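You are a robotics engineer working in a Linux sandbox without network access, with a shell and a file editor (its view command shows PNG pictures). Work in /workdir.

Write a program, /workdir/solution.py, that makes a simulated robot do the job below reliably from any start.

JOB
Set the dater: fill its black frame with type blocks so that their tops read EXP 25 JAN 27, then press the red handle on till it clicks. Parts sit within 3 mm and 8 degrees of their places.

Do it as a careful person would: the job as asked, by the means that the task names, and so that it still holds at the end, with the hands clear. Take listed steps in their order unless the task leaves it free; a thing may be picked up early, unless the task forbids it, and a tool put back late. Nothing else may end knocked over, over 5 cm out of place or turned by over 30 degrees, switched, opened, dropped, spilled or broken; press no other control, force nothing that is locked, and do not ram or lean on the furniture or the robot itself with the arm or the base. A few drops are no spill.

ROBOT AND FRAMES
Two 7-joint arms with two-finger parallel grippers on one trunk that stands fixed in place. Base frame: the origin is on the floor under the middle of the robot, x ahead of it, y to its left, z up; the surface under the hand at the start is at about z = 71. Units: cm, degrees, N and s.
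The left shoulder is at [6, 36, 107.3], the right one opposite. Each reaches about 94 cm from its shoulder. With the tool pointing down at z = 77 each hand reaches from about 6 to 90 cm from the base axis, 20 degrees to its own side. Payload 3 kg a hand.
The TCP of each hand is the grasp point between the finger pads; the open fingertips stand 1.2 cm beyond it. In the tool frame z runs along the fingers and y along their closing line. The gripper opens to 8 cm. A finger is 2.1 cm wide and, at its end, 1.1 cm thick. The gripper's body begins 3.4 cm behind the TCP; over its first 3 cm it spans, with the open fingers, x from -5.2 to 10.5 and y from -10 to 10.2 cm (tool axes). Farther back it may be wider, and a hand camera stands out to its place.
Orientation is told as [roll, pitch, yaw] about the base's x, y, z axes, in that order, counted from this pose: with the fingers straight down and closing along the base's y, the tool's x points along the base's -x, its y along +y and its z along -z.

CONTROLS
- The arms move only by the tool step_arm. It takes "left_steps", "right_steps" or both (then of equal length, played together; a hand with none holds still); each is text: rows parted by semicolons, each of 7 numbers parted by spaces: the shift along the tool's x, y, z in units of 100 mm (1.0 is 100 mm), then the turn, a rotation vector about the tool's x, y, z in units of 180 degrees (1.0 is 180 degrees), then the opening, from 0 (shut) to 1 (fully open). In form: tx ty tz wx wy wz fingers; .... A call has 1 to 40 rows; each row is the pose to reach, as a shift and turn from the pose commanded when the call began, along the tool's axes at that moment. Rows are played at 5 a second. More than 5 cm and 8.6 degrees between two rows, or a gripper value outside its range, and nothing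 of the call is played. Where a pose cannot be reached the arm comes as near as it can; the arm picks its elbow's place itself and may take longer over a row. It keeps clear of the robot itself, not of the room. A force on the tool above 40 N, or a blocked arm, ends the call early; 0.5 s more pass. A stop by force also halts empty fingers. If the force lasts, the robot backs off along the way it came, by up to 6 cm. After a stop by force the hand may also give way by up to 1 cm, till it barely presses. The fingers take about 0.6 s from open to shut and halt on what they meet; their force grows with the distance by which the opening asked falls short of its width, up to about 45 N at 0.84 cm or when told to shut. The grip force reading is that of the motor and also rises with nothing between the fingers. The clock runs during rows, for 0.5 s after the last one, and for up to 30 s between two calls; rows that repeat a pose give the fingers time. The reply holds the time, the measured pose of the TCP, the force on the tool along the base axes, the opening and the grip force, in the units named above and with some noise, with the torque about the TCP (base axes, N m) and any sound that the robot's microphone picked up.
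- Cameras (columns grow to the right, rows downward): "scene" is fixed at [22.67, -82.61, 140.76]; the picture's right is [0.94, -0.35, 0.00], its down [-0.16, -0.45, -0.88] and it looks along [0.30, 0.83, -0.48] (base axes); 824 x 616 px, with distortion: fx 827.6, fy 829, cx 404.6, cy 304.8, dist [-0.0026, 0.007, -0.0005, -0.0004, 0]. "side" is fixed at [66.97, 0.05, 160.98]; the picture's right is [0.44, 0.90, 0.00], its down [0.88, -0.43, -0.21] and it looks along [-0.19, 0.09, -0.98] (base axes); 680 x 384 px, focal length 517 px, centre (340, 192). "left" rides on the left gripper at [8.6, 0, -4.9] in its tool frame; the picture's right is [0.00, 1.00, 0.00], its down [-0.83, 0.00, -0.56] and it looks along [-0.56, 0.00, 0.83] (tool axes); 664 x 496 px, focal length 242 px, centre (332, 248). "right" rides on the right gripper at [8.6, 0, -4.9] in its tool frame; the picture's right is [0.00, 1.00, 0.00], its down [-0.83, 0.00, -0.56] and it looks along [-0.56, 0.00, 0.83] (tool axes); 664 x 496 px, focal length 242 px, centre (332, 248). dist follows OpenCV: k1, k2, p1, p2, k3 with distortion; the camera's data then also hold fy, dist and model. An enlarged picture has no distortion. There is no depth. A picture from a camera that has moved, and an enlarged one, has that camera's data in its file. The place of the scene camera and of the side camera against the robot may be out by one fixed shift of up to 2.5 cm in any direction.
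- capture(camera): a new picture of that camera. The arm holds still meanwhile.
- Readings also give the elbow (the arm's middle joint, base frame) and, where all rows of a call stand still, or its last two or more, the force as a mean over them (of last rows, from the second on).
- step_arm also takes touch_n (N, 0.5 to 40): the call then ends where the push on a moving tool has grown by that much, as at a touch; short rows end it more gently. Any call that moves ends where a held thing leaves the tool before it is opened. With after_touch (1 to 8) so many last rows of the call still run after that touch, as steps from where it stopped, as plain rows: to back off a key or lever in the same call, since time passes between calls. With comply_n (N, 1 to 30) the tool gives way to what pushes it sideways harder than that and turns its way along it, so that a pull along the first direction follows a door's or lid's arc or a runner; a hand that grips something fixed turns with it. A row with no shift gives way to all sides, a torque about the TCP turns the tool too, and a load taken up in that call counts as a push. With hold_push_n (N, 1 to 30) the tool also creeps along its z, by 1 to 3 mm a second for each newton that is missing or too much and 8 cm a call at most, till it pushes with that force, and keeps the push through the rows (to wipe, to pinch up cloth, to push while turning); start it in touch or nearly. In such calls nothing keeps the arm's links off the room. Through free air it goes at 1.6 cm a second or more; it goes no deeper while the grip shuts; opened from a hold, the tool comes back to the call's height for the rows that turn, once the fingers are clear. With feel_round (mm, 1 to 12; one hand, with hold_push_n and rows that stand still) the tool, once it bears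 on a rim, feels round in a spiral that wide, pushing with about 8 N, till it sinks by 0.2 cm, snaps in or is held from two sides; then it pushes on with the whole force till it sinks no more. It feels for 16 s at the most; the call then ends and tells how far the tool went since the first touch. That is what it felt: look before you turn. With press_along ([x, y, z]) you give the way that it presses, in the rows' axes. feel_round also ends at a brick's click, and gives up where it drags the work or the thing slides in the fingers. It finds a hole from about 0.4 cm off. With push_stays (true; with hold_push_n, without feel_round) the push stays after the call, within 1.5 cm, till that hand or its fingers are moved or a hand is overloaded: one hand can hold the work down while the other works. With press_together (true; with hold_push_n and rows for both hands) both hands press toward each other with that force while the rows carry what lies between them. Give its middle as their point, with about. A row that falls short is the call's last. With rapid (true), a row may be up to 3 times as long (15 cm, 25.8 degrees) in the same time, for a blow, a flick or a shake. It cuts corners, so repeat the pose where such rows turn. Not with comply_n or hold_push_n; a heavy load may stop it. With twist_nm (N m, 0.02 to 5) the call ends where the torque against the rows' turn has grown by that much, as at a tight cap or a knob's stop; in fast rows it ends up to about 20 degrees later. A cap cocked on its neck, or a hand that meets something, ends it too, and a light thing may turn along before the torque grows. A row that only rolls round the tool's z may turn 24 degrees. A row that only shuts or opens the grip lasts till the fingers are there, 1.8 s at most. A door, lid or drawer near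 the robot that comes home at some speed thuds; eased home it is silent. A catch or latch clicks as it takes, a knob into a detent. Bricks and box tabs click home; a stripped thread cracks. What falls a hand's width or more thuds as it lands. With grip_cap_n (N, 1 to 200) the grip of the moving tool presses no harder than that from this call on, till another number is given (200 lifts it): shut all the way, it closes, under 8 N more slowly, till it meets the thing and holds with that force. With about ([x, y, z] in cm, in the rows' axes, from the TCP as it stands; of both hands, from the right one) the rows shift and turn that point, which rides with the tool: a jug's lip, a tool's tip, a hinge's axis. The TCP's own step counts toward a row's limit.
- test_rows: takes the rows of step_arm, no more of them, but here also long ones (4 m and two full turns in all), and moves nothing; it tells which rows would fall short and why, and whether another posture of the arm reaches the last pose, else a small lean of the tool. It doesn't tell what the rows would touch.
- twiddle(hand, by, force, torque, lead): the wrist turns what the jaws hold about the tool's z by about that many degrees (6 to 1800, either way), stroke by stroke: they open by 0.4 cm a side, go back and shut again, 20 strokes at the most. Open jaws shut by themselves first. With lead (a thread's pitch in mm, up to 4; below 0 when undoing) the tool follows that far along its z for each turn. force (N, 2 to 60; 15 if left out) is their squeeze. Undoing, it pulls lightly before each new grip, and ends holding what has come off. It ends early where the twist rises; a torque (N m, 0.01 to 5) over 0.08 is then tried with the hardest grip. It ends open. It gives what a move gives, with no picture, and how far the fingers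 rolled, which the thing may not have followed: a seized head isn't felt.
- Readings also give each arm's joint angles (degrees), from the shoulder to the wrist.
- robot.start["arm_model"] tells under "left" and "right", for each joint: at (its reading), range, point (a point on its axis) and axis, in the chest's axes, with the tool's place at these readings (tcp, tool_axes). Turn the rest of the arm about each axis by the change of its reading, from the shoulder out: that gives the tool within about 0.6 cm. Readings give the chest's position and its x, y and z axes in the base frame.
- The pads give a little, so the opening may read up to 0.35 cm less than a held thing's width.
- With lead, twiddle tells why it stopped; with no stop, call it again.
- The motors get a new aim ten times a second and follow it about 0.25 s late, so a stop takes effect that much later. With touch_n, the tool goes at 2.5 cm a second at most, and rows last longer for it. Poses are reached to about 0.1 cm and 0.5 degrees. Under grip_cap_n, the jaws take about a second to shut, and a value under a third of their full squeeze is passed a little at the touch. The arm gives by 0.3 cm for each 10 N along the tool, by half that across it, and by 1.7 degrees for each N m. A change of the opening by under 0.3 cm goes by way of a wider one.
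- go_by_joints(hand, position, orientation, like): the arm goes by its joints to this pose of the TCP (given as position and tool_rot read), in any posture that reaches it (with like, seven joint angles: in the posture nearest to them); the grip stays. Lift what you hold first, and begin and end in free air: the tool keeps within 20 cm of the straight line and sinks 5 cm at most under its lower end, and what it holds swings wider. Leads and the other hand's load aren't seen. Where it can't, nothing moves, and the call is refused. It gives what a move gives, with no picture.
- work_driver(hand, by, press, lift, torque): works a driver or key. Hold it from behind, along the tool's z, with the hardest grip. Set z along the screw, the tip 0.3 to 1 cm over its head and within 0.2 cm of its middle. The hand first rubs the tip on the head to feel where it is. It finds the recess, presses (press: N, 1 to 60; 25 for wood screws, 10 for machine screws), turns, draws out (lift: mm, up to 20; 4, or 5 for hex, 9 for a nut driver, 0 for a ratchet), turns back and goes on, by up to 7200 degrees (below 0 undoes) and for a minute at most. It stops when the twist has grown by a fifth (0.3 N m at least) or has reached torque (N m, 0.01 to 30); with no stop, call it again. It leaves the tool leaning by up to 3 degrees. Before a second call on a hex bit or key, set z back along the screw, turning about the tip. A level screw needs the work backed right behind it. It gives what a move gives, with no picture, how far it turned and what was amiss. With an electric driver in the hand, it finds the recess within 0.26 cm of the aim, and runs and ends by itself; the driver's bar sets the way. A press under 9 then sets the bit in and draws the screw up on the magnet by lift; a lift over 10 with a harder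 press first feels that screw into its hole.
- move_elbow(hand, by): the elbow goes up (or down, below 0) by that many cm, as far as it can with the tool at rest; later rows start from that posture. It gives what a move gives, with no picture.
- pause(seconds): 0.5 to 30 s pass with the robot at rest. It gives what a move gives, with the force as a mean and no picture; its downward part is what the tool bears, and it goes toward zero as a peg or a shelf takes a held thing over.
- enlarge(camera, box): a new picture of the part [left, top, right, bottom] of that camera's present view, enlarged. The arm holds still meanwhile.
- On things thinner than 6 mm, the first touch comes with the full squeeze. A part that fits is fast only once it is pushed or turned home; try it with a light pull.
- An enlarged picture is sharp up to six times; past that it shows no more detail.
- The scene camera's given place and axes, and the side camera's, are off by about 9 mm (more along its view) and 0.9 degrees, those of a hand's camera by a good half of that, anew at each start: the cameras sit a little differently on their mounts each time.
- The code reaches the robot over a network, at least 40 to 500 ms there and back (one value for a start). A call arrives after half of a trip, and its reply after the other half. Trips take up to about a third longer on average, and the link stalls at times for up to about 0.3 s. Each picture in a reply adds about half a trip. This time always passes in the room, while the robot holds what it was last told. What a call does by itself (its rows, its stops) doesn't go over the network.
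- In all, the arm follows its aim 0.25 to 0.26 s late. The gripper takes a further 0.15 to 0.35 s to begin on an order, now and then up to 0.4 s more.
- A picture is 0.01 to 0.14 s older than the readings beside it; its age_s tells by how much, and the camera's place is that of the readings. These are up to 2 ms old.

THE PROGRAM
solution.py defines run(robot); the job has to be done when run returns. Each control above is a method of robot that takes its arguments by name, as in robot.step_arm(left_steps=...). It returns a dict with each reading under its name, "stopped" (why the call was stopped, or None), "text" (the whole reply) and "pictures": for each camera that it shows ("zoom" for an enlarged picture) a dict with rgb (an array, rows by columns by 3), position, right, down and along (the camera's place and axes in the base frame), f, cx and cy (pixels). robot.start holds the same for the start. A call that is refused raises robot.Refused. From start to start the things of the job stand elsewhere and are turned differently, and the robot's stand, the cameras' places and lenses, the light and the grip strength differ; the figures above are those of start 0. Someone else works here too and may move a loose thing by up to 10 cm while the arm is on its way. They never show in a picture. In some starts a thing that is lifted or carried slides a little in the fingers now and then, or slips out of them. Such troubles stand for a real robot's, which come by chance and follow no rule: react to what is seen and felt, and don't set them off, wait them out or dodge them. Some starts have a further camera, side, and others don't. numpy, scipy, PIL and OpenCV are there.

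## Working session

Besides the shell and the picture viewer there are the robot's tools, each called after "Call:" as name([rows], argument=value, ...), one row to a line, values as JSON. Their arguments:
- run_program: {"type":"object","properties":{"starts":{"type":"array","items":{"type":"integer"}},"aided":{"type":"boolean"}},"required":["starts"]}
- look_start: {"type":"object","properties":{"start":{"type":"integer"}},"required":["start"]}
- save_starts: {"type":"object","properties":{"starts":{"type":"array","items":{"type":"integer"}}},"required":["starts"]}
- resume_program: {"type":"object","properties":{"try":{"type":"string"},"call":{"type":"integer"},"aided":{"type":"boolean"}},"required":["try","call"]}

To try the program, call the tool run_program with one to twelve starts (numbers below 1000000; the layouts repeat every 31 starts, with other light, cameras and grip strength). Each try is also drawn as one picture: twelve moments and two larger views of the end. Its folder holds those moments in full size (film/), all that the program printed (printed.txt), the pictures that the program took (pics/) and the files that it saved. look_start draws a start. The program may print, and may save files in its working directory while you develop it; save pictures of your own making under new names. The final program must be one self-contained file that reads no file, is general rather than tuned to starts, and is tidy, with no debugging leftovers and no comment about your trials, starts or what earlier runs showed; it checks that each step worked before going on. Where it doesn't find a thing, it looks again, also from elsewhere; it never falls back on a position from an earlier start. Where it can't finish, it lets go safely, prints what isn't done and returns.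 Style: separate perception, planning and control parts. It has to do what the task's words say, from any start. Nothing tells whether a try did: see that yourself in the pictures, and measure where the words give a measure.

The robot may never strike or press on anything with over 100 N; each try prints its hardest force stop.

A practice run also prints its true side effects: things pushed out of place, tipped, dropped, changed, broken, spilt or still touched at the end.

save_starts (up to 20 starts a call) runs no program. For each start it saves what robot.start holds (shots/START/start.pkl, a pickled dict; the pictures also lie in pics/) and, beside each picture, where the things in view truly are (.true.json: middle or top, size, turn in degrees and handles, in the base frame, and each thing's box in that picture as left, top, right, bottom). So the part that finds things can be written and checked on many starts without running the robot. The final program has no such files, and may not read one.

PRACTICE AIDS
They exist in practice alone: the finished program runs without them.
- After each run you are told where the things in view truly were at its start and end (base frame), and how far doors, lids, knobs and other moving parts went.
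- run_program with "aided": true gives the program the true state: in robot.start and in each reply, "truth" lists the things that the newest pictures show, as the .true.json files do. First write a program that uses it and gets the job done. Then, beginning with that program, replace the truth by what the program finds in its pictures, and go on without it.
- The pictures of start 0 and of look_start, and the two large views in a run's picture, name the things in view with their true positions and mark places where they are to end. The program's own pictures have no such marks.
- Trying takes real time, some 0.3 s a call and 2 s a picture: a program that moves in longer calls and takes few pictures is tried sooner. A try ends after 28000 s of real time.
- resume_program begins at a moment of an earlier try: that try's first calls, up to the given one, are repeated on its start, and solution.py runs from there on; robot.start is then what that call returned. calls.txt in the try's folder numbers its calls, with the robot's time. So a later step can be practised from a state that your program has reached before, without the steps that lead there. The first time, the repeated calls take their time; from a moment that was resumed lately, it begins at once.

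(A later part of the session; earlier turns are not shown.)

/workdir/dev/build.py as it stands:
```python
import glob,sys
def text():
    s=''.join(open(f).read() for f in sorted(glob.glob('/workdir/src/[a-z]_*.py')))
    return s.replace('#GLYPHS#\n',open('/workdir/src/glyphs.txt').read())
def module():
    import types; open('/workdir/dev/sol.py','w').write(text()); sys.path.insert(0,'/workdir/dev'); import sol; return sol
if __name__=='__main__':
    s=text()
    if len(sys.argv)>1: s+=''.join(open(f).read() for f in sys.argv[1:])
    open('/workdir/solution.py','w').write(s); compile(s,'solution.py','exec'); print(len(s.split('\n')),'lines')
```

Call:
run_program(starts=[167,168,169,170,171,172,173,174,175,176,177,178], aided=true)

```text
start 167: the program ran to its end; ended at 355 s after 280 calls; force stops 0; side effects: none; picture: runs/039_start167/film.png
truly, at the start (base frame, cm): exp type block middle [58.3, -11.7, 72.9], turned -135.0 degrees; two type block middle [84.4, -0.6, 72.5], turned -105.0 degrees; five type block middle [59.7, 4.9, 72.5], turned 139.0 degrees; jan type block middle [79.6, 4.7, 72.5], turned 120.0 degrees; two type block middle [62.6, -24.2, 72.5], turned -19.0 degrees; seven type block middle [67.0, 2.4, 72.5], turned 139.0 degrees; dater handle middle [69.0, -15.0, 73.8], turned -162.0 degrees; dater frame middle [73.2, 11.0, 72.8], turned -135.0 degrees; one type block middle [56.6, -4.9, 72.9], turned -135.0 degrees; jun type block middle [62.4, -7.6, 72.9], turned -135.0 degrees; kitchen scale tare button middle [68.5, -28.2, 72.9], slid to -0.0 (shut 0.0, open 0.2); three type block middle [54.6, -15.4, 72.9], turned -135.0 degrees; kitchen scale middle [78.5, -30.4, 71.9], turned -135.0 degrees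; black marker pen middle [85.6, -6.1, 71.9], turned 135.0 degrees; marker cap middle [89.2, -2.8, 72.0], turned 134.0 degrees
truly, at the end (base frame, cm): exp type block middle [76.9, 14.7, 73.1], turned -134.0 degrees; two type block middle [75.1, 12.9, 73.1], turned -135.0 degrees; five type block middle [73.8, 11.6, 73.1], turned -135.0 degrees; jan type block middle [72.1, 9.8, 73.1], turned -135.0 degrees; two type block middle [70.3, 8.1, 73.1], turned -135.0 degrees; seven type block middle [69.0, 6.8, 73.1], turned -135.0 degrees; dater handle middle [73.2, 11.0, 76.3], turned -135.0 degrees; dater frame middle [73.2, 11.0, 72.8], turned -135.0 degrees; jun type block middle [62.4, -7.6, 72.9], turned -135.0 degrees; marker cap middle [89.2, -2.8, 72.0], turned 134.0 degrees; black marker pen middle [85.6, -6.1, 71.9], turned 135.0 degrees; one type block middle [56.6, -4.9, 72.9], turned -135.0 degrees; three type block middle [54.6, -15.4, 72.9], turned -135.0 degrees; order card middle [87.3, -18.7, 71.0], turned -47.0 degrees; kitchen scale tare button middle [68.5, -28.2, 72.9], slid to -0.0 (shut 0.0, open 0.2)
truly, parts that move: kitchen scale tare button slides from 0 (shut) to 2 (open) mm: -0 at the start, -0 to -0 on the way, -0 at the end; top cabinet drawer slides from 0 (shut) to 455 (open) mm: 0 at the start, 0 to 0 on the way, 0 at the end
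The dater reads EXP 25 JAN 27 and its handle is on.

start 168: the program ran to its end; ended at 304 s after 240 calls; force stops 0; side effects: none; picture: runs/039_start168/film.png
truly, at the start (base frame, cm): exp type block middle [65.7, -11.1, 72.5], turned 116.0 degrees; two type block middle [62.4, -18.1, 72.5], turned 23.0 degrees; five type block middle [63.3, 1.3, 72.5], turned -102.0 degrees; jan type block middle [55.4, -19.9, 72.5], turned 110.0 degrees; two type block middle [71.2, -6.4, 72.5], turned 64.0 degrees; seven type block middle [66.0, -2.0, 72.5], turned -143.0 degrees; dater handle middle [77.6, 4.4, 73.8], turned -160.0 degrees; dater frame middle [66.1, 11.0, 72.8], turned -135.0 degrees; kitchen scale tare button middle [61.5, -28.2, 72.9], slid to -0.0 (shut 0.0, open 0.2); kitchen scale middle [71.4, -30.4, 71.9], turned -135.0 degrees; jun type block middle [55.4, -7.6, 72.9], turned -135.0 degrees; order card middle [80.3, -18.7, 71.0], turned -47.0 degrees; three type block middle [47.5, -15.4, 72.9], turned -135.0 degrees; black marker pen middle [78.5, -6.1, 71.9], turned 135.0 degrees; one type block middle [49.5, -4.9, 72.9], turned -135.0 degrees; card offcut middle [87.7, -28.3, 71.0], turned -115.0 degrees
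truly, at the end (base frame, cm): exp type block middle [69.7, 14.7, 73.1], turned -135.0 degrees; two type block middle [63.2, 8.1, 73.1], turned -135.0 degrees; five type block middle [66.7, 11.7, 73.1], turned -135.0 degrees; jan type block middle [65.0, 9.9, 73.1], turned -135.0 degrees; two type block middle [68.0, 12.9, 73.1], turned -134.0 degrees; seven type block middle [61.9, 6.8, 73.1], turned -135.0 degrees; dater handle middle [66.1, 11.0, 76.3], turned -135.0 degrees; dater frame middle [66.1, 11.0, 72.8], turned -135.0 degrees; jun type block middle [55.4, -7.6, 72.9], turned -135.0 degrees; marker cap middle [82.1, -2.8, 72.0], turned 134.0 degrees; black marker pen middle [78.5, -6.1, 71.9], turned 135.0 degrees; one type block middle [49.5, -4.9, 72.9], turned -135.0 degrees; three type block middle [47.5, -15.4, 72.9], turned -135.0 degrees; order card middle [80.3, -18.7, 71.0], turned -47.0 degrees; kitchen scale tare button middle [61.5, -28.2, 72.9], slid to -0.0 (shut 0.0, open 0.2)
truly, parts that move: kitchen scale tare button slides from 0 (shut) to 2 (open) mm: -0 at the start, -0 to -0 on the way, -0 at the end; top cabinet drawer slides from 0 (shut) to 455 (open) mm: 0 at the start, 0 to 0 on the way, 0 at the end; right front corner flap tab turns from 0 (shut) to 60 (open) degrees: 0 at the start, 0 to 0 on the way, 0 at the end; right front corner flap turns from 0 (shut) to 90 (open) degrees: 0 at the start, 0 to 0 on the way, 0 at the end
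The dater reads EXP 25 JAN 27 and its handle is on.

start 169: the program ran to its end; ended at 402 s after 272 calls; force stops 0; side effects: none; picture: runs/039_start169/film.png
truly, at the start (base frame, cm): exp type block middle [68.2, 6.6, 72.5], turned 178.0 degrees; two type block middle [59.1, -0.6, 72.5], turned -60.0 degrees; five type block middle [48.5, -7.6, 72.5], turned 124.0 degrees; jan type block middle [54.5, 15.3, 72.5], turned 135.0 degrees; two type block middle [53.9, -4.9, 72.5], turned -83.0 degrees; seven type block middle [62.3, 2.8, 72.5], turned 23.0 degrees; dater handle middle [68.7, 18.4, 73.8], turned -137.0 degrees; kitchen scale tare button middle [57.9, -17.6, 72.9], slid to -0.0 (shut 0.0, open 0.2); kitchen scale middle [67.9, -19.8, 71.9], turned -135.0 degrees; dater frame middle [62.6, 21.6, 72.8], turned -135.0 degrees; three type block middle [44.0, -4.8, 72.9], turned -135.0 degrees; jun type block middle [51.8, 3.0, 72.9], turned -135.0 degrees; one type block middle [46.0, 5.7, 72.9], turned -135.0 degrees; order card middle [76.7, -8.1, 71.0], turned -47.0 degrees; black marker pen middle [74.9, 4.5, 71.9], turned 135.0 degrees; card offcut middle [84.1, -17.7, 71.0], turned -115.0 degrees
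truly, at the end (base frame, cm): exp type block middle [66.3, 25.3, 73.1], turned -135.0 degrees; two type block middle [64.5, 23.6, 73.1], turned -135.0 degrees; five type block middle [63.2, 22.3, 73.1], turned -135.0 degrees; jan type block middle [61.5, 20.5, 73.1], turned -135.0 degrees; two type block middle [59.7, 18.7, 73.1], turned -135.0 degrees; seven type block middle [58.4, 17.4, 73.1], turned -135.0 degrees; dater handle middle [62.6, 21.6, 76.3], turned -135.0 degrees; dater frame middle [62.6, 21.6, 72.8], turned -135.0 degrees; jun type block middle [51.8, 3.0, 72.9], turned -135.0 degrees; marker cap middle [78.6, 7.8, 72.0], turned 134.0 degrees; black marker pen middle [74.9, 4.5, 71.9], turned 135.0 degrees; one type block middle [46.0, 5.7, 72.9], turned -135.0 degrees; three type block middle [44.0, -4.8, 72.9], turned -135.0 degrees; order card middle [76.7, -8.1, 71.0], turned -47.0 degrees; kitchen scale tare button middle [57.9, -17.6, 72.9], slid to -0.0 (shut 0.0, open 0.2)
truly, parts that move: kitchen scale tare button slides from 0 (shut) to 2 (open) mm: -0 at the start, -0 to -0 on the way, -0 at the end; top cabinet drawer slides from 0 (shut) to 455 (open) mm: 0 at the start, 0 to 0 on the way, 0 at the end; right front corner flap tab turns from 0 (shut) to 60 (open) degrees: 0 at the start, 0 to 0 on the way, 0 at the end
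The dater reads EXP 25 JAN 27 and its handle is on.

start 170: the program ran to its end; ended at 308 s after 252 calls; force stops 0; side effects: none; picture: runs/039_start170/film.png
truly, at the start (base frame, cm): exp type block middle [55.4, -10.6, 72.5], turned -124.0 degrees; two type block middle [51.6, 16.7, 72.5], turned -40.0 degrees; five type block middle [50.9, -9.7, 72.5], turned 122.0 degrees; jan type block middle [75.3, 22.9, 72.5], turned -78.0 degrees; two type block middle [40.6, 6.5, 72.5], turned -110.0 degrees; seven type block middle [56.0, -0.3, 72.5], turned 122.0 degrees; dater handle middle [70.4, 14.3, 73.8], turned -80.0 degrees; kitchen scale tare button middle [57.9, -17.6, 72.9], slid to -0.0 (shut 0.0, open 0.2); kitchen scale middle [67.9, -19.8, 71.9], turned -135.0 degrees; dater frame middle [62.6, 21.6, 72.8], turned -135.0 degrees; three type block middle [44.0, -4.8, 72.9], turned -135.0 degrees; order card middle [76.7, -8.1, 71.0], turned -47.0 degrees; jun type block middle [51.8, 3.1, 72.9], turned -135.0 degrees; ink pad middle [79.5, -37.1, 71.8], turned -135.0 degrees; rubber stamp middle [86.3, -28.3, 74.9], turned -131.0 degrees; card offcut middle [84.1, -17.7, 71.0], turned -115.0 degrees
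truly, at the end (base frame, cm): exp type block middle [66.3, 25.2, 73.1], turned -135.0 degrees; two type block middle [64.5, 23.4, 73.1], turned -135.0 degrees; five type block middle [63.3, 22.2, 73.1], turned -135.0 degrees; jan type block middle [61.5, 20.4, 73.1], turned -135.0 degrees; two type block middle [59.8, 18.7, 73.1], turned -135.0 degrees; seven type block middle [58.5, 17.3, 73.1], turned -135.0 degrees; dater handle middle [62.6, 21.6, 76.3], turned 46.0 degrees; dater frame middle [62.6, 21.6, 72.8], turned -135.0 degrees; jun type block middle [51.8, 3.1, 72.9], turned -135.0 degrees; marker cap middle [78.6, 7.8, 72.0], turned 134.0 degrees; black marker pen middle [74.9, 4.5, 71.9], turned 135.0 degrees; one type block middle [46.0, 5.7, 72.9], turned -135.0 degrees; three type block middle [44.0, -4.8, 72.9], turned -135.0 degrees; order card middle [76.7, -8.1, 71.0], turned -47.0 degrees; kitchen scale tare button middle [57.9, -17.6, 72.9], slid to -0.0 (shut 0.0, open 0.2)
truly, parts that move: kitchen scale tare button slides from 0 (shut) to 2 (open) mm: -0 at the start, -0 to -0 on the way, -0 at the end; right front corner flap tab turns from 0 (shut) to 60 (open) degrees: 0 at the start, 0 to 0 on the way, 0 at the end; right front corner flap turns from 0 (shut) to 90 (open) degrees: 0 at the start, 0 to 0 on the way, 0 at the end; right front corner flap turns from 0 (shut) to 90 (open) degrees: 0 at the start, 0 to 0 on the way, 0 at the end; right front corner flap turns from 0 (shut) to 90 (open) degrees: 0 at the start, 0 to 0 on the way, 0 at the end
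The dater reads EXP 25 JAN 27 and its handle is on.

start 171: the program ran to its end; ended at 358 s after 297 calls; force stops 0; side effects: none; picture: runs/039_start171/film.png
truly, at the start (base frame, cm): exp type block middle [58.7, -4.2, 72.5], turned -38.0 degrees; two type block middle [68.5, 11.9, 72.5], turned 99.0 degrees; five type block middle [61.7, 26.8, 72.5], turned -131.0 degrees; jan type block middle [66.8, 5.6, 72.5], turned -50.0 degrees; two type block middle [39.6, 6.7, 72.5], turned 33.0 degrees; seven type block middle [54.4, -8.0, 72.5], turned -3.0 degrees; dater handle middle [77.3, 25.2, 73.8], turned -127.0 degrees; kitchen scale tare button middle [61.4, -14.1, 72.9], slid to -0.0 (shut 0.0, open 0.2); kitchen scale middle [71.4, -16.3, 71.9], turned -135.0 degrees; order card middle [80.3, -4.6, 71.0], turned -47.0 degrees; three type block middle [47.5, -1.3, 72.9], turned -135.0 degrees; dater frame middle [66.1, 25.1, 72.8], turned -135.0 degrees; jun type block middle [55.4, 6.6, 72.9], turned -135.0 degrees; card offcut middle [87.7, -14.1, 71.0], turned -115.0 degrees; ink pad middle [83.1, -33.6, 71.8], turned -135.0 degrees; rubber stamp middle [89.8, -24.7, 74.9], turned -131.0 degrees
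truly, at the end (base frame, cm): exp type block middle [69.7, 28.8, 73.1], turned -135.0 degrees; two type block middle [68.0, 27.0, 73.1], turned -135.0 degrees; five type block middle [66.7, 25.7, 73.1], turned -135.0 degrees; jan type block middle [65.0, 24.0, 73.1], turned -135.0 degrees; two type block middle [63.2, 22.2, 73.1], turned -135.0 degrees; seven type block middle [61.9, 20.9, 73.1], turned -135.0 degrees; dater handle middle [66.1, 25.1, 76.3], turned -135.0 degrees; dater frame middle [66.1, 25.1, 72.8], turned -135.0 degrees; jun type block middle [55.4, 6.6, 72.9], turned -135.0 degrees; marker cap middle [82.1, 11.3, 72.0], turned 134.0 degrees; black marker pen middle [78.5, 8.0, 71.9], turned 135.0 degrees; one type block middle [49.5, 9.2, 72.9], turned -135.0 degrees; three type block middle [47.5, -1.3, 72.9], turned -135.0 degrees; order card middle [80.3, -4.6, 71.0], turned -47.0 degrees; kitchen scale tare button middle [61.4, -14.1, 72.9], slid to -0.0 (shut 0.0, open 0.2)
truly, parts that move: kitchen scale tare button slides from 0 (shut) to 2 (open) mm: -0 at the start, -0 to -0 on the way, -0 at the end; right front corner flap tab turns from 0 (shut) to 60 (open) degrees: 0 at the start, 0 to 0 on the way, 0 at the end; top cabinet drawer slides from 0 (shut) to 455 (open) mm: 0 at the start, 0 to 0 on the way, 0 at the end; right front corner flap turns from 0 (shut) to 90 (open) degrees: 0 at the start, 0 to 0 on the way, 0 at the end; right front corner flap turns from 0 (shut) to 90 (open) degrees: 0 at the start, 0 to 0 on the way, 0 at the end; right front corner flap turns from 0 (shut) to 90 (open) degrees: 0 at the start, 0 to 0 on the way, 0 at the end
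The dater reads EXP 25 JAN 27 and its handle is on.

start 172: the program ran to its end; ended at 399 s after 256 calls; force stops 0; side effects: none; picture: runs/039_start172/film.png
truly, at the start (base frame, cm): exp type block middle [46.9, -11.5, 72.5], turned 24.0 degrees; two type block middle [64.1, 6.1, 72.5], turned 133.0 degrees; five type block middle [59.8, 3.5, 72.5], turned 157.0 degrees; jan type block middle [35.3, 2.2, 72.5], turned 54.0 degrees; two type block middle [52.0, -5.0, 72.5], turned -32.0 degrees; seven type block middle [64.7, 1.7, 72.5], turned 100.0 degrees; dater handle middle [74.0, 23.7, 73.8], turned -137.0 degrees; kitchen scale middle [64.3, -23.3, 71.9], turned -135.0 degrees; kitchen scale tare button middle [54.4, -21.1, 72.9], slid to -0.0 (shut 0.0, open 0.2); order card middle [73.2, -11.7, 71.0], turned -47.0 degrees; black marker pen middle [71.4, 0.9, 71.9], turned 135.0 degrees; jun type block middle [48.3, -0.5, 72.9], turned -135.0 degrees; card offcut middle [80.6, -21.2, 71.0], turned -115.0 degrees; three type block middle [40.4, -8.3, 72.9], turned -135.0 degrees; marker cap middle [75.0, 4.3, 72.0], turned 134.0 degrees; rubber stamp middle [82.7, -31.8, 74.9], turned -131.0 degrees
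truly, at the end (base frame, cm): exp type block middle [62.8, 21.8, 73.1], turned -135.0 degrees; two type block middle [61.0, 19.9, 73.1], turned -135.0 degrees; five type block middle [59.7, 18.7, 73.1], turned -135.0 degrees; jan type block middle [58.0, 16.9, 73.1], turned -135.0 degrees; two type block middle [56.2, 15.2, 73.1], turned -135.0 degrees; seven type block middle [55.0, 13.9, 73.1], turned -135.0 degrees; dater handle middle [59.1, 18.0, 76.3], turned -135.0 degrees; dater frame middle [59.1, 18.0, 72.8], turned -135.0 degrees; jun type block middle [48.3, -0.5, 72.9], turned -135.0 degrees; marker cap middle [75.0, 4.3, 72.0], turned 134.0 degrees; black marker pen middle [71.4, 0.9, 71.9], turned 135.0 degrees; one type block middle [42.4, 2.1, 72.9], turned -135.0 degrees; three type block middle [40.4, -8.3, 72.9], turned -135.0 degrees; order card middle [73.2, -11.7, 71.0], turned -47.0 degrees; kitchen scale tare button middle [54.4, -21.1, 72.9], slid to -0.0 (shut 0.0, open 0.2)
truly, parts that move: kitchen scale tare button slides from 0 (shut) to 2 (open) mm: -0 at the start, -0 to -0 on the way, -0 at the end; right front corner flap turns from 0 (shut) to 90 (open) degrees: 0 at the start, 0 to 0 on the way, 0 at the end; right front corner flap tab turns from 0 (shut) to 60 (open) degrees: 0 at the start, 0 to 0 on the way, 0 at the end; right front corner flap turns from 0 (shut) to 90 (open) degrees: 0 at the start, 0 to 0 on the way, 0 at the end; right front corner flap turns from 0 (shut) to 90 (open) degrees: 0 at the start, 0 to 0 on the way, 0 at the end; right side wall front tab turns from 0 (shut) to 60 (open) degrees: -0 at the start, -0 to -0 on the way, -0 at the end; top cabinet drawer slides from 0 (shut) to 455 (open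) mm: 0 at the start, 0 to 0 on the way, 0 at the end
The dater reads EXP 25 JAN 27 and its handle is on.

start 173: the program ran to its end; ended at 393 s after 310 calls; force stops 0; side effects: none; picture: runs/039_start173/film.png
truly, at the start (base frame, cm): exp type block middle [64.0, -0.1, 72.5], turned 105.0 degrees; two type block middle [71.5, 6.5, 72.5], turned -165.0 degrees; five type block middle [64.7, 9.7, 72.5], turned -1.0 degrees; jan type block middle [56.8, 16.3, 72.5], turned -122.0 degrees; two type block middle [37.4, -3.2, 72.5], turned -91.0 degrees; seven type block middle [50.9, -12.7, 72.5], turned 44.0 degrees; dater handle middle [77.3, 16.6, 73.8], turned 74.0 degrees; kitchen scale tare button middle [57.9, -24.7, 72.9], slid to -0.0 (shut 0.0, open 0.2); jun type block middle [51.8, -4.0, 72.9], turned -135.0 degrees; three type block middle [44.0, -11.9, 72.9], turned -135.0 degrees; kitchen scale middle [67.9, -26.9, 71.9], turned -135.0 degrees; one type block middle [46.0, -1.4, 72.9], turned -135.0 degrees; order card middle [76.7, -15.2, 71.0], turned -47.0 degrees; black marker pen middle [74.9, -2.6, 71.9], turned 135.0 degrees; dater frame middle [62.6, 14.5, 72.8], turned -135.0 degrees; marker cap middle [78.6, 0.7, 72.0], turned 134.0 degrees
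truly, at the end (base frame, cm): exp type block middle [66.2, 18.3, 73.1], turned -135.0 degrees; two type block middle [64.4, 16.4, 73.1], turned -135.0 degrees; five type block middle [63.2, 15.2, 73.1], turned -136.0 degrees; jan type block middle [61.4, 13.4, 73.1], turned -135.0 degrees; two type block middle [59.6, 11.6, 73.1], turned -135.0 degrees; seven type block middle [58.4, 10.4, 73.1], turned -135.0 degrees; dater handle middle [62.6, 14.6, 76.3], turned 45.0 degrees; dater frame middle [62.6, 14.6, 72.8], turned -135.0 degrees; jun type block middle [51.8, -4.0, 72.9], turned -135.0 degrees; marker cap middle [78.6, 0.7, 72.0], turned 134.0 degrees; black marker pen middle [74.9, -2.6, 71.9], turned 135.0 degrees; one type block middle [46.0, -1.4, 72.9], turned -135.0 degrees; three type block middle [44.0, -11.9, 72.9], turned -135.0 degrees; order card middle [76.7, -15.2, 71.0], turned -47.0 degrees; kitchen scale tare button middle [57.9, -24.7, 72.9], slid to -0.0 (shut 0.0, open 0.2)
truly, parts that move: kitchen scale tare button slides from 0 (shut) to 2 (open) mm: -0 at the start, -0 to -0 on the way, -0 at the end; right front corner flap tab turns from 0 (shut) to 60 (open) degrees: 0 at the start, 0 to 0 on the way, 0 at the end; right front corner flap turns from 0 (shut) to 90 (open) degrees: 0 at the start, 0 to 0 on the way, 0 at the end; right front corner flap turns from 0 (shut) to 90 (open) degrees: 0 at the start, 0 to 0 on the way, 0 at the end; top cabinet drawer slides from 0 (shut) to 455 (open) mm: 0 at the start, 0 to 0 on the way, 0 at the end; front wall turns from 0 (shut) to 90 (open) degrees: 0 at the start, 0 to 0 on the way, 0 at the end; right front corner flap turns from 0 (shut) to 90 (open) degrees: 0 at the start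, 0 to 0 on the way, 0 at the end
The dater reads EXP 25 JAN 27 and its handle is on.

start 174: the program ran to its end; ended at 325 s after 259 calls; force stops 0; side effects: none; picture: runs/039_start174/film.png
truly, at the start (base frame, cm): exp type block middle [60.7, -10.9, 72.5], turned 25.0 degrees; two type block middle [70.3, 16.5, 72.5], turned 157.0 degrees; five type block middle [62.5, -1.9, 72.5], turned 115.0 degrees; jan type block middle [61.7, 20.4, 72.5], turned 154.0 degrees; two type block middle [71.2, 1.5, 72.5], turned -136.0 degrees; seven type block middle [56.2, 15.9, 72.5], turned -75.0 degrees; dater handle middle [77.7, 11.9, 73.8], turned -101.0 degrees; kitchen scale tare button middle [65.0, -17.6, 72.9], slid to -0.0 (shut 0.0, open 0.2); kitchen scale middle [75.0, -19.8, 71.9], turned -135.0 degrees; three type block middle [51.1, -4.8, 72.9], turned -135.0 degrees; dater frame middle [69.6, 21.6, 72.8], turned -135.0 degrees; jun type block middle [58.9, 3.1, 72.9], turned -135.0 degrees; one type block middle [53.0, 5.7, 72.9], turned -135.0 degrees; ink pad middle [86.6, -37.1, 71.8], turned -135.0 degrees; order card middle [83.8, -8.1, 71.0], turned -47.0 degrees
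truly, at the end (base frame, cm): exp type block middle [73.4, 25.2, 73.1], turned -135.0 degrees; two type block middle [71.6, 23.4, 73.1], turned -135.0 degrees; five type block middle [70.4, 22.2, 73.1], turned -135.0 degrees; jan type block middle [68.6, 20.4, 73.1], turned -135.0 degrees; two type block middle [66.8, 18.6, 73.1], turned -135.0 degrees; seven type block middle [65.6, 17.4, 73.1], turned -135.0 degrees; dater handle middle [69.7, 21.6, 76.3], turned -135.0 degrees; dater frame middle [69.7, 21.6, 72.8], turned -135.0 degrees; jun type block middle [58.9, 3.1, 72.9], turned -135.0 degrees; marker cap middle [85.6, 7.8, 72.0], turned 134.0 degrees; black marker pen middle [82.0, 4.5, 71.9], turned 135.0 degrees; one type block middle [53.0, 5.7, 72.9], turned -135.0 degrees; three type block middle [51.1, -4.8, 72.9], turned -135.0 degrees; order card middle [83.8, -8.1, 71.0], turned -47.0 degrees; kitchen scale tare button middle [65.0, -17.6, 72.9], slid to -0.0 (shut 0.0, open 0.2)
truly, parts that move: kitchen scale tare button slides from 0 (shut) to 2 (open) mm: -0 at the start, -0 to -0 on the way, -0 at the end; top cabinet drawer slides from 0 (shut) to 455 (open) mm: 0 at the start, 0 to 0 on the way, 0 at the end; right front corner flap tab turns from 0 (shut) to 60 (open) degrees: 0 at the start, 0 to 0 on the way, 0 at the end
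The dater reads EXP 25 JAN 27 and its handle is on.

start 175: the program ran to its end; ended at 601 s after 419 calls; force stops 0; side effects: none; picture: runs/039_start175/film.png
truly, at the start (base frame, cm): exp type block middle [56.7, 12.2, 72.5], turned 132.0 degrees; two type block middle [65.3, -7.5, 72.5], turned 100.0 degrees; five type block middle [64.9, 8.6, 72.5], turned 155.0 degrees; jan type block middle [61.9, 0.9, 72.7], turned -8.0 degrees; two type block middle [67.7, 0.4, 72.5], turned -13.0 degrees; seven type block middle [55.1, -10.1, 72.5], turned -79.0 degrees; dater handle middle [74.6, 8.9, 73.8], turned 32.0 degrees; kitchen scale tare button middle [61.5, -21.1, 72.9], slid to -0.0 (shut 0.0, open 0.2); three type block middle [47.5, -8.3, 72.9], turned -135.0 degrees; dater frame middle [66.1, 18.0, 72.8], turned -135.0 degrees; kitchen scale middle [71.4, -23.3, 71.9], turned -135.0 degrees; jun type block middle [55.4, -0.5, 72.9], turned -135.0 degrees; one type block middle [49.5, 2.1, 72.9], turned -135.0 degrees; order card middle [80.3, -11.7, 71.0], turned -47.0 degrees; black marker pen middle [78.5, 1.0, 71.9], turned 135.0 degrees
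truly, at the end (base frame, cm): exp type block middle [69.8, 21.7, 73.1], turned -135.0 degrees; two type block middle [63.3, 15.2, 73.1], turned -135.0 degrees; five type block middle [66.8, 18.7, 73.1], turned -135.0 degrees; jan type block middle [65.0, 16.9, 73.1], turned -135.0 degrees; two type block middle [68.0, 19.9, 73.1], turned -135.0 degrees; seven type block middle [61.9, 13.9, 73.1], turned -135.0 degrees; dater handle middle [66.1, 18.1, 76.3], turned 45.0 degrees; dater frame middle [66.1, 18.1, 72.8], turned -135.0 degrees; jun type block middle [55.4, -0.5, 72.9], turned -135.0 degrees; marker cap middle [82.1, 4.3, 72.0], turned 136.0 degrees; black marker pen middle [78.5, 0.9, 71.9], turned 136.0 degrees; one type block middle [49.5, 2.1, 72.9], turned -135.0 degrees; three type block middle [47.5, -8.3, 72.9], turned -135.0 degrees; order card middle [80.3, -11.7, 71.0], turned -47.0 degrees; kitchen scale tare button middle [61.5, -21.1, 72.9], slid to -0.0 (shut 0.0, open 0.2)
truly, parts that move: kitchen scale tare button slides from 0 (shut) to 2 (open) mm: -0 at the start, -0 to -0 on the way, -0 at the end; top cabinet drawer slides from 0 (shut) to 455 (open) mm: 0 at the start, 0 to 0 on the way, 0 at the end; right front corner flap tab turns from 0 (shut) to 60 (open) degrees: 0 at the start, 0 to 0 on the way, 0 at the end; right front corner flap turns from 0 (shut) to 90 (open) degrees: 0 at the start, 0 to 0 on the way, 0 at the end
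The dater reads EXP 25 JAN 27 and its handle is on.

start 176: the program ran to its end; ended at 463 s after 308 calls; force stops 0; side effects: none; picture: runs/039_start176/film.png
truly, at the start (base frame, cm): exp type block middle [82.9, 14.1, 72.5], turned 64.0 degrees; two type block middle [80.0, 23.0, 72.5], turned -100.0 degrees; five type block middle [75.8, 17.5, 72.5], turned -72.0 degrees; jan type block middle [59.5, -2.0, 72.5], turned 76.0 degrees; two type block middle [50.3, 3.0, 72.9], turned -135.0 degrees; seven type block middle [50.8, 8.4, 72.5], turned 41.0 degrees; dater handle middle [71.8, 2.1, 73.8], turned -140.0 degrees; kitchen scale tare button middle [68.5, -14.1, 72.9], slid to -0.0 (shut 0.0, open 0.2); kitchen scale middle [78.5, -16.3, 71.9], turned -135.0 degrees; three type block middle [54.6, -1.3, 72.9], turned -135.0 degrees; jun type block middle [62.4, 6.6, 72.9], turned -135.0 degrees; order card middle [87.3, -4.6, 71.0], turned -47.0 degrees; one type block middle [56.6, 9.2, 72.9], turned -135.0 degrees; black marker pen middle [85.6, 8.0, 71.9], turned 135.0 degrees; card offcut middle [94.8, -14.1, 71.0], turned -115.0 degrees; ink pad middle [90.1, -33.6, 71.8], turned -135.0 degrees
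truly, at the end (base frame, cm): exp type block middle [76.9, 28.8, 73.1], turned -135.0 degrees; two type block middle [75.1, 27.1, 73.1], turned -135.0 degrees; five type block middle [73.8, 25.8, 73.1], turned -135.0 degrees; jan type block middle [72.1, 24.0, 73.1], turned -135.0 degrees; two type block middle [70.3, 22.3, 73.1], turned -135.0 degrees; seven type block middle [69.1, 21.0, 73.1], turned -135.0 degrees; dater handle middle [73.2, 25.1, 76.3], turned -135.0 degrees; dater frame middle [73.2, 25.1, 72.8], turned -135.0 degrees; jun type block middle [62.4, 6.6, 72.9], turned -135.0 degrees; marker cap middle [89.2, 11.3, 72.0], turned 134.0 degrees; black marker pen middle [85.6, 8.0, 71.9], turned 135.0 degrees; one type block middle [56.6, 9.2, 72.9], turned -135.0 degrees; three type block middle [54.6, -1.3, 72.9], turned -135.0 degrees; order card middle [87.3, -4.6, 71.0], turned -47.0 degrees; kitchen scale tare button middle [68.5, -14.1, 72.9], slid to -0.0 (shut 0.0, open 0.2)
truly, parts that move: kitchen scale tare button slides from 0 (shut) to 2 (open) mm: -0 at the start, -0 to -0 on the way, -0 at the end; right front corner flap tab turns from 0 (shut) to 60 (open) degrees: 0 at the start, 0 to 0 on the way, 0 at the end; right front corner flap turns from 0 (shut) to 90 (open) degrees: 0 at the start, 0 to 0 on the way, 0 at the end; top cabinet drawer slides from 0 (shut) to 455 (open) mm: 0 at the start, 0 to 0 on the way, 0 at the end
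The dater reads EXP 25 JAN 27 and its handle is on.

start 177: the program ran to its end; ended at 667 s after 460 calls; force stops 0; side effects: none; picture: runs/039_start177/film.png
truly, at the start (base frame, cm): exp type block middle [58.3, -4.6, 72.9], turned -135.0 degrees; two type block middle [72.5, 7.5, 72.5], turned 29.0 degrees; five type block middle [66.9, -9.9, 72.5], turned 147.0 degrees; jan type block middle [74.5, -3.0, 72.5], turned 11.0 degrees; two type block middle [76.1, 11.8, 72.5], turned 105.0 degrees; seven type block middle [57.7, 8.4, 72.5], turned 56.0 degrees; dater handle middle [86.4, 17.7, 73.8], turned -142.0 degrees; kitchen scale tare button middle [68.5, -21.1, 72.9], slid to -0.0 (shut 0.0, open 0.2); kitchen scale middle [78.5, -23.3, 71.9], turned -135.0 degrees; three type block middle [54.6, -8.3, 72.9], turned -135.0 degrees; dater frame middle [73.2, 18.0, 72.8], turned -135.0 degrees; jun type block middle [62.4, -0.5, 72.9], turned -135.0 degrees; one type block middle [56.6, 2.1, 72.9], turned -135.0 degrees; order card middle [87.3, -11.7, 71.0], turned -47.0 degrees; black marker pen middle [85.6, 1.0, 71.9], turned 135.0 degrees
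truly, at the end (base frame, cm): exp type block middle [76.8, 21.7, 73.1], turned -135.0 degrees; two type block middle [75.1, 20.0, 73.1], turned -135.0 degrees; five type block middle [73.8, 18.6, 73.1], turned -135.0 degrees; jan type block middle [72.0, 16.9, 73.1], turned -135.0 degrees; two type block middle [70.3, 15.1, 73.1], turned -136.0 degrees; seven type block middle [69.0, 13.9, 73.1], turned -135.0 degrees; dater handle middle [73.2, 18.1, 76.3], turned -135.0 degrees; dater frame middle [73.2, 18.1, 72.8], turned -135.0 degrees; jun type block middle [62.4, -0.5, 72.9], turned -135.0 degrees; marker cap middle [89.2, 4.3, 72.0], turned 134.0 degrees; black marker pen middle [85.6, 1.0, 71.9], turned 135.0 degrees; one type block middle [56.6, 2.1, 72.9], turned -135.0 degrees; three type block middle [54.6, -8.3, 72.9], turned -135.0 degrees; order card middle [87.3, -11.7, 71.0], turned -47.0 degrees; kitchen scale tare button middle [68.5, -21.1, 72.9], slid to -0.0 (shut 0.0, open 0.2)
truly, parts that move: kitchen scale tare button slides from 0 (shut) to 2 (open) mm: -0 at the start, -0 to -0 on the way, -0 at the end; right front corner flap tab turns from 0 (shut) to 60 (open) degrees: 0 at the start, 0 to 0 on the way, 0 at the end; right front corner flap turns from 0 (shut) to 90 (open) degrees: 0 at the start, 0 to 0 on the way, 0 at the end; right front corner flap turns from 0 (shut) to 90 (open) degrees: 0 at the start, 0 to 0 on the way, 0 at the end; right front corner flap turns from 0 (shut) to 90 (open) degrees: 0 at the start, 0 to 0 on the way, 0 at the end; right side wall front tab turns from 0 (shut) to 60 (open) degrees: -0 at the start, -0 to -0 on the way, -0 at the end
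The dater reads EXP 25 JAN 27 and its handle is on.

start 178: the program ran to its end; ended at 345 s after 233 calls; force stops 0; side effects: none; picture: runs/039_start178/film.png
truly, at the start (base frame, cm): exp type block middle [58.9, 10.3, 72.5], turned 170.0 degrees; two type block middle [68.1, -10.8, 72.5], turned -69.0 degrees; five type block middle [51.0, 2.7, 72.5], turned -105.0 degrees; jan type block middle [64.2, 16.0, 72.5], turned 21.0 degrees; two type block middle [47.9, -1.1, 72.5], turned -132.0 degrees; seven type block middle [60.6, -11.1, 72.5], turned 161.0 degrees; dater handle middle [77.7, 6.7, 73.8], turned -150.0 degrees; kitchen scale tare button middle [65.0, -24.7, 72.9], slid to -0.0 (shut 0.0, open 0.2); dater frame middle [69.6, 14.5, 72.8], turned -135.0 degrees; three type block middle [51.1, -11.9, 72.9], turned -135.0 degrees; kitchen scale middle [75.0, -26.9, 71.9], turned -135.0 degrees; jun type block middle [58.9, -4.0, 72.9], turned -135.0 degrees; one type block middle [53.0, -1.4, 72.9], turned -135.0 degrees; order card middle [83.8, -15.2, 71.0], turned -47.0 degrees; black marker pen middle [82.0, -2.6, 71.9], turned 135.0 degrees
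truly, at the end (base frame, cm): exp type block middle [73.4, 18.2, 73.1], turned -135.0 degrees; two type block middle [71.6, 16.4, 73.1], turned -135.0 degrees; five type block middle [70.3, 15.2, 73.1], turned -135.0 degrees; jan type block middle [68.6, 13.4, 73.1], turned -135.0 degrees; two type block middle [66.8, 11.6, 73.1], turned -135.0 degrees; seven type block middle [65.5, 10.3, 73.1], turned -135.0 degrees; dater handle middle [69.7, 14.5, 76.3], turned -135.0 degrees; dater frame middle [69.7, 14.5, 72.8], turned -135.0 degrees; jun type block middle [58.9, -4.0, 72.9], turned -135.0 degrees; marker cap middle [85.6, 0.7, 72.0], turned 134.0 degrees; black marker pen middle [82.0, -2.6, 71.9], turned 135.0 degrees; one type block middle [53.0, -1.4, 72.9], turned -135.0 degrees; three type block middle [51.1, -11.9, 72.9], turned -135.0 degrees; order card middle [83.8, -15.2, 71.0], turned -47.0 degrees; kitchen scale tare button middle [65.0, -24.7, 72.9], slid to -0.0 (shut 0.0, open 0.2)
truly, parts that move: kitchen scale tare button slides from 0 (shut) to 2 (open) mm: -0 at the start, -0 to -0 on the way, -0 at the end; right front corner flap tab turns from 0 (shut) to 60 (open) degrees: 0 at the start, 0 to 0 on the way, 0 at the end; right front corner flap turns from 0 (shut) to 90 (open) degrees: 0 at the start, 0 to 0 on the way, 0 at the end
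The dater reads EXP 25 JAN 27 and its handle is on.
```

```bash
cd /workdir && export OMP_NUM_THREADS=1 OPENBLAS_NUM_THREADS=1 && grep -E '!!|heard False' runs/039_*/log.txt | head -40; python3 dev/build.py && python3 dev/lint.py; wc solution.py; grep -nE 'hook|truth|open\(|imwrite|pickle|DEBUG' solution.py
```

```text
runs/039_start169/log.txt: 254.6 !! Setback the fingers met something on their way down in reach_for
runs/039_start169/log.txt: 256.4 !! unwind from [68.02 6.62 78.76 | 178.0 l0.1] [-5.0, 54.4, 36.3, 90.9, -40.3, 48.3, -134.4]
runs/039_start170/log.txt: 162.7 !! Dropped the part slipped out of the fingers in play
runs/039_start170/log.txt: 162.7 !! search 7 near [55.79 -0.35 80.32]
runs/039_start172/log.txt: 243.7 !! Dropped the part slipped out of the fingers in play
runs/039_start172/log.txt: 243.7 !! search EXP near [ 46.89 -11.53  80.47]
runs/039_start173/log.txt:  66.4 !! Dropped the part slipped out of the fingers in play
runs/039_start173/log.txt:  66.4 !! search 2 near [66.27 14.19 80.47]
runs/039_start173/log.txt: 160.0 !! Dropped the part slipped out of the fingers in play
runs/039_start173/log.txt: 160.0 !! search 2 near [59.6  11.43 81.1 ]
runs/039_start173/log.txt: 357.2 !! Dropped the part slipped out of the fingers in play
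runs/039_start173/log.txt: 357.2 !! search handle near [67.74 15.33 81.18]
runs/039_start175/log.txt: 257.7 !! Dropped the part slipped out of the fingers in play
runs/039_start175/log.txt: 257.7 !! search JAN near [62.    0.81 80.51]
runs/039_start175/log.txt: 463.9 !! Dropped the part slipped out of the fingers in play
runs/039_start175/log.txt: 463.9 !! search JAN near [70.94  2.24 80.75]
runs/039_start176/log.txt: 417.3 !! search handle near [71.89  2.27 72.56]
runs/039_start177/log.txt:  62.0 !! Dropped the part slipped out of the fingers in play
runs/039_start177/log.txt:  62.0 !! search 2 near [75.96 11.99 81.44]
runs/039_start177/log.txt: 260.0 !! Dropped the part slipped out of the fingers in play
runs/039_start177/log.txt: 260.0 !! search 5 near [70.68  6.88 81.01]
runs/039_start177/log.txt: 388.5 !! Setback the place on the table is not free in put_down
runs/039_start177/log.txt: 408.2 !! unwind from [86.18 26.81 80.44 | 110.0 l59.8] [-12.5, 68.7, 17.6, 61.7, 57.6, 51.8, 63.9]
2222 lines
unused run 2214
undefined set()
  2221  11989 102267 solution.py
```

```bash
cd /workdir && head -60 solution.py && echo ... && tail -60 solution.py | cut -c1-200; grep -n "print(" solution.py; grep -n '#' solution.py | head -60
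```

```text
"""Set the dater: fill its frame with EXP 25 JAN 27, then press the handle on.

Units are cm, degrees and N. A pose is a 4 x 4 matrix in the base frame.
"""
from collections import defaultdict
from contextlib import suppress
from dataclasses import dataclass
from functools import lru_cache
from itertools import combinations, product

import cv2
import numpy as np
from scipy import ndimage
from scipy.optimize import least_squares
from scipy.spatial.transform import Rotation

# ======================================================================================
# Geometry
# ======================================================================================

UP = np.array([0.0, 0.0, 1.0])
TOOL_DOWN = np.diag([-1.0, 1.0, -1.0])


def turn(vector):
    """The rotation matrix of a rotation vector."""
    return Rotation.from_rotvec(vector, degrees=True).as_matrix()


def turn_vector(rot):
    return Rotation.from_matrix(rot).as_rotvec(degrees=True)


def make_pose(rot=np.eye(3), position=(0, 0, 0)):
    pose = np.eye(4)
    pose[:3, :3], pose[:3, 3] = rot, position
    return pose


def level_pose(position, yaw):
    return make_pose(turn(UP * yaw), position)


def small_pose(six):
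    """The pose of a shift and a rotation vector."""
    return make_pose(turn(six[3:]), six[:3])


def shifted(pose, shift):
    return make_pose(pose[:3, :3], pose[:3, 3] + shift)


def place_points(pose, points):
    return np.asarray(points, float) @ pose[:3, :3].T + pose[:3, 3]


def place_in_each(poses, points):
    return points @ poses[:, :3, :3].transpose(0, 2, 1) + poses[:, None, :3, 3]


...
    def press_handle(self, seat):
        """Presses the handle till it clicks; tells whether it is on."""
        arm = self.arm
        if not arm.clicked and self.height_over(seat) > 0.3:
            arm.press(8, feel_round=3)
        if not arm.clicked and self.height_over(seat) < 0.7:
            arm.press(22)
        self.clicked = arm.clicked or abs(self.height_over(seat)) < 0.2
        return self.clicked

    def put_down(self, rest, hold):
        """Sets the held part down on the table, as planned for this hold, and lets go of it."""
        arm, part, table = self.arm, self.arm.hold.part, self.scene.table
        self.shunned[part.name].append(rest @ hold)
        self.carry(rest @ hold)
        self.lookout.check_hold()
        rest = set_down(part, rest @ hold @ arm.hold.pose, rest[:3, :3], table)
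        tool = rest @ np.linalg.inv(arm.hold.pose)
        self.carry(tool)
        if not arm.lower(shifted(tool, -0.6 * UP), 1.1):
            self.scene.note_clutter(arm.pose[:3, 3])
            raise Setback("the place on the table is not free")
        self.shunned[part.name].pop()
        self.let_go()
        part.pose = laid_flat(part, part.pose, table)

    def free_hand(self):
        """Puts down what the hand holds, on a free place if it can, and lifts it clear."""
        arm = self.arm
        for last_try in (False, False, True):
            if arm.hold is None:
                break
            arm.hold.part.pose, hold = arm.held_pose(), np.linalg.inv(arm.hold.pose)
            rest = self.planner(arm.hold.part, None).place_aside(arm.reach, hold, arm.gap + 1.0)
            with suppress(Setback, Dropped):
                if rest is None or last_try:
                    arm.lower(shifted(arm.aim, UP * (self.scene.table - arm.aim[2, 3])), 0, False)
                    self.let_go()
                else:
                    self.put_down(rest, hold)
        arm.rise(self.scene.floor())

    def withdraw(self):
        self.free_hand()
        self.arm.rise(self.scene.table + HIGH_FLOOR)

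    def left_undone(self):
        empty = [text for pocket, (text, _) in enumerate(POCKETS)
                 if self.scene.frame is None or not self.scene.seated(pocket)]
        return [f"setting the {text} block" for text in empty] + ["pressing the handle on"]


def run(robot):
    job = Job(robot)
    try:
        job.do()
        print("The dater reads EXP 25 JAN 27 and its handle is on.")
    except Exception as reason:  # whatever it is, the hand is to let go and get clear
        print(f"Stopped: {reason}. Not done: {', '.join(job.left_undone())}.")
    job.withdraw()
381:def label_print(text, step, blur):
443:            scores = seen @ standardised(-sum(label_print(text, 0.1, 0.07)).ravel())
459:    grid, glyph, bar = (each[strip] for each in (grid, *label_print(text, step, blur)))
526:    printed = -sum(label_print(text, step, 0.07))
1153:            cv2.fillConvexPoly(heights, self.footprint(corners), float(corners[:, 2].max()))
1159:            cv2.fillConvexPoly(clutter, self.footprint(place_points(without.pose,
1169:    def footprint(self, corners):
2218:        print("The dater reads EXP 25 JAN 27 and its handle is on.")
2220:        print(f"Stopped: {reason}. Not done: {', '.join(job.left_undone())}.")
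17:# ======================================================================================
18:# Geometry
19:# ======================================================================================
129:# ======================================================================================
130:# The parts. A pose is that of the middle of the top face: x along the text, z up.
131:# ======================================================================================
138:FRAME_TOP = 2.47  # over the table
142:SEATED_BLOCK = 1.12  # the top of a seated block over the frame's top
146:SEATED_HANDLE = 1.63  # the red top of the seated handle over the frame's top
148:# The outlines of the type on the blocks' tops, in tenths of a millimetre.
216:    resolution: float = 0.0  # of the picture that the pose comes from
234:TOPPLING = [turn(120 * direction(yaw)) for yaw in range(0, 360, 90)]  # falls on its side
265:# ======================================================================================
266:# Perception
267:# ======================================================================================
275:        self.doubt = np.inf  # in cm
339:# ---- Type blocks ---------------------------------------------------------------------
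342:BETWEEN_PADS = 1.7  # the depth of a held label that the pads never hide
343:PLAY_IN_PADS = (0.12, 0.05, 0.4, 0.6, 2.0, 0.6)  # across, along the closing line, down
580:# ---- Frame and handle ----------------------------------------------------------------
749:# ---- Blocks whose label is hidden, told by their red type ----------------------------
751:FLIP = make_pose(UPTURNED, -UP * BLOCK_HEIGHT)  # from a block's top to its type, and back
849:# ---- The table -----------------------------------------------------------------------
873:# ---- What is known of the scene ------------------------------------------------------
876:CLOSE_LOOK = 25.0  # pixels to the cm
921:        self.bumps = []  # places where the open fingers came down on something
1033:# ======================================================================================
1034:# Planning
1035:# ======================================================================================
1038:WRIST_ROOM = 9.3  # the least height of the wrist's middle over the table
1042:LOW_CLUTTER, TALL_CLUTTER = 1.9, 4.0  # likely and possible heights where the table isn't bare
1043:NEVER, SHUNNED, HAND_CHANGE = 1000.0, 30.0, 2.5  # costs
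1067:    middle_roll: float  # the wrist's roll in the middle of its range
1141:    MARGINS = ((0.1, NEVER), (0.3, 2.5), (0.6, 0.7))  # each with the cost of not keeping it
1203:    holds: np.ndarray  # the same, once the pads have turned the part square to them
1207:    fitting_costs: np.ndarray  # added when the part is to go straight into its seat
1325:    STOPOVER, TURNING = 7.0, (0.0, 14.0, 42.0)  # costs; of turning, by the quarter turns
1548:# ======================================================================================
1549:# Control
1550:# ======================================================================================
1553:FREE_STEP, CARRY_STEP, FEELING_STEP = 4.0, 1.6, 0.3  # in cm a row
1555:SWINGING_ROOM = 12.0  # under a hand that goes by its joints
1617:    # ---- Moves ----
1714:    # ---- Fingers ----
1739:    # ---- Camera ----
1760:# ======================================================================================
1761:# Looking about
1762:# ======================================================================================
1764:# Camera places (x, y) and yaws from which the table in front of the robot is taken in.
1767:STATION_HEIGHT, HIGH_FLOOR = 32.0, 20.0  # over the table
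1770:# Yaws against the arm, leans of the tool and distances for calibrating a camera.
1781:        self.arm = arms[0]  # the one at work; the other one is parked
1982:# ======================================================================================
1983:# The job
1984:# ======================================================================================
1988:STEPS, SETBACKS = 10, 3  # at the most, for one part in one round
1989:HOVER = 3.4  # over its seat, where a part is lined up
1990:ENTERED = 0.75  # over its seat, from where a block slides home by itself
1999:        self.shunned = defaultdict(list)  # for each part's name, tool poses that did not work
2219:    except Exception as reason:  # whatever it is, the hand is to let go and get clear
```

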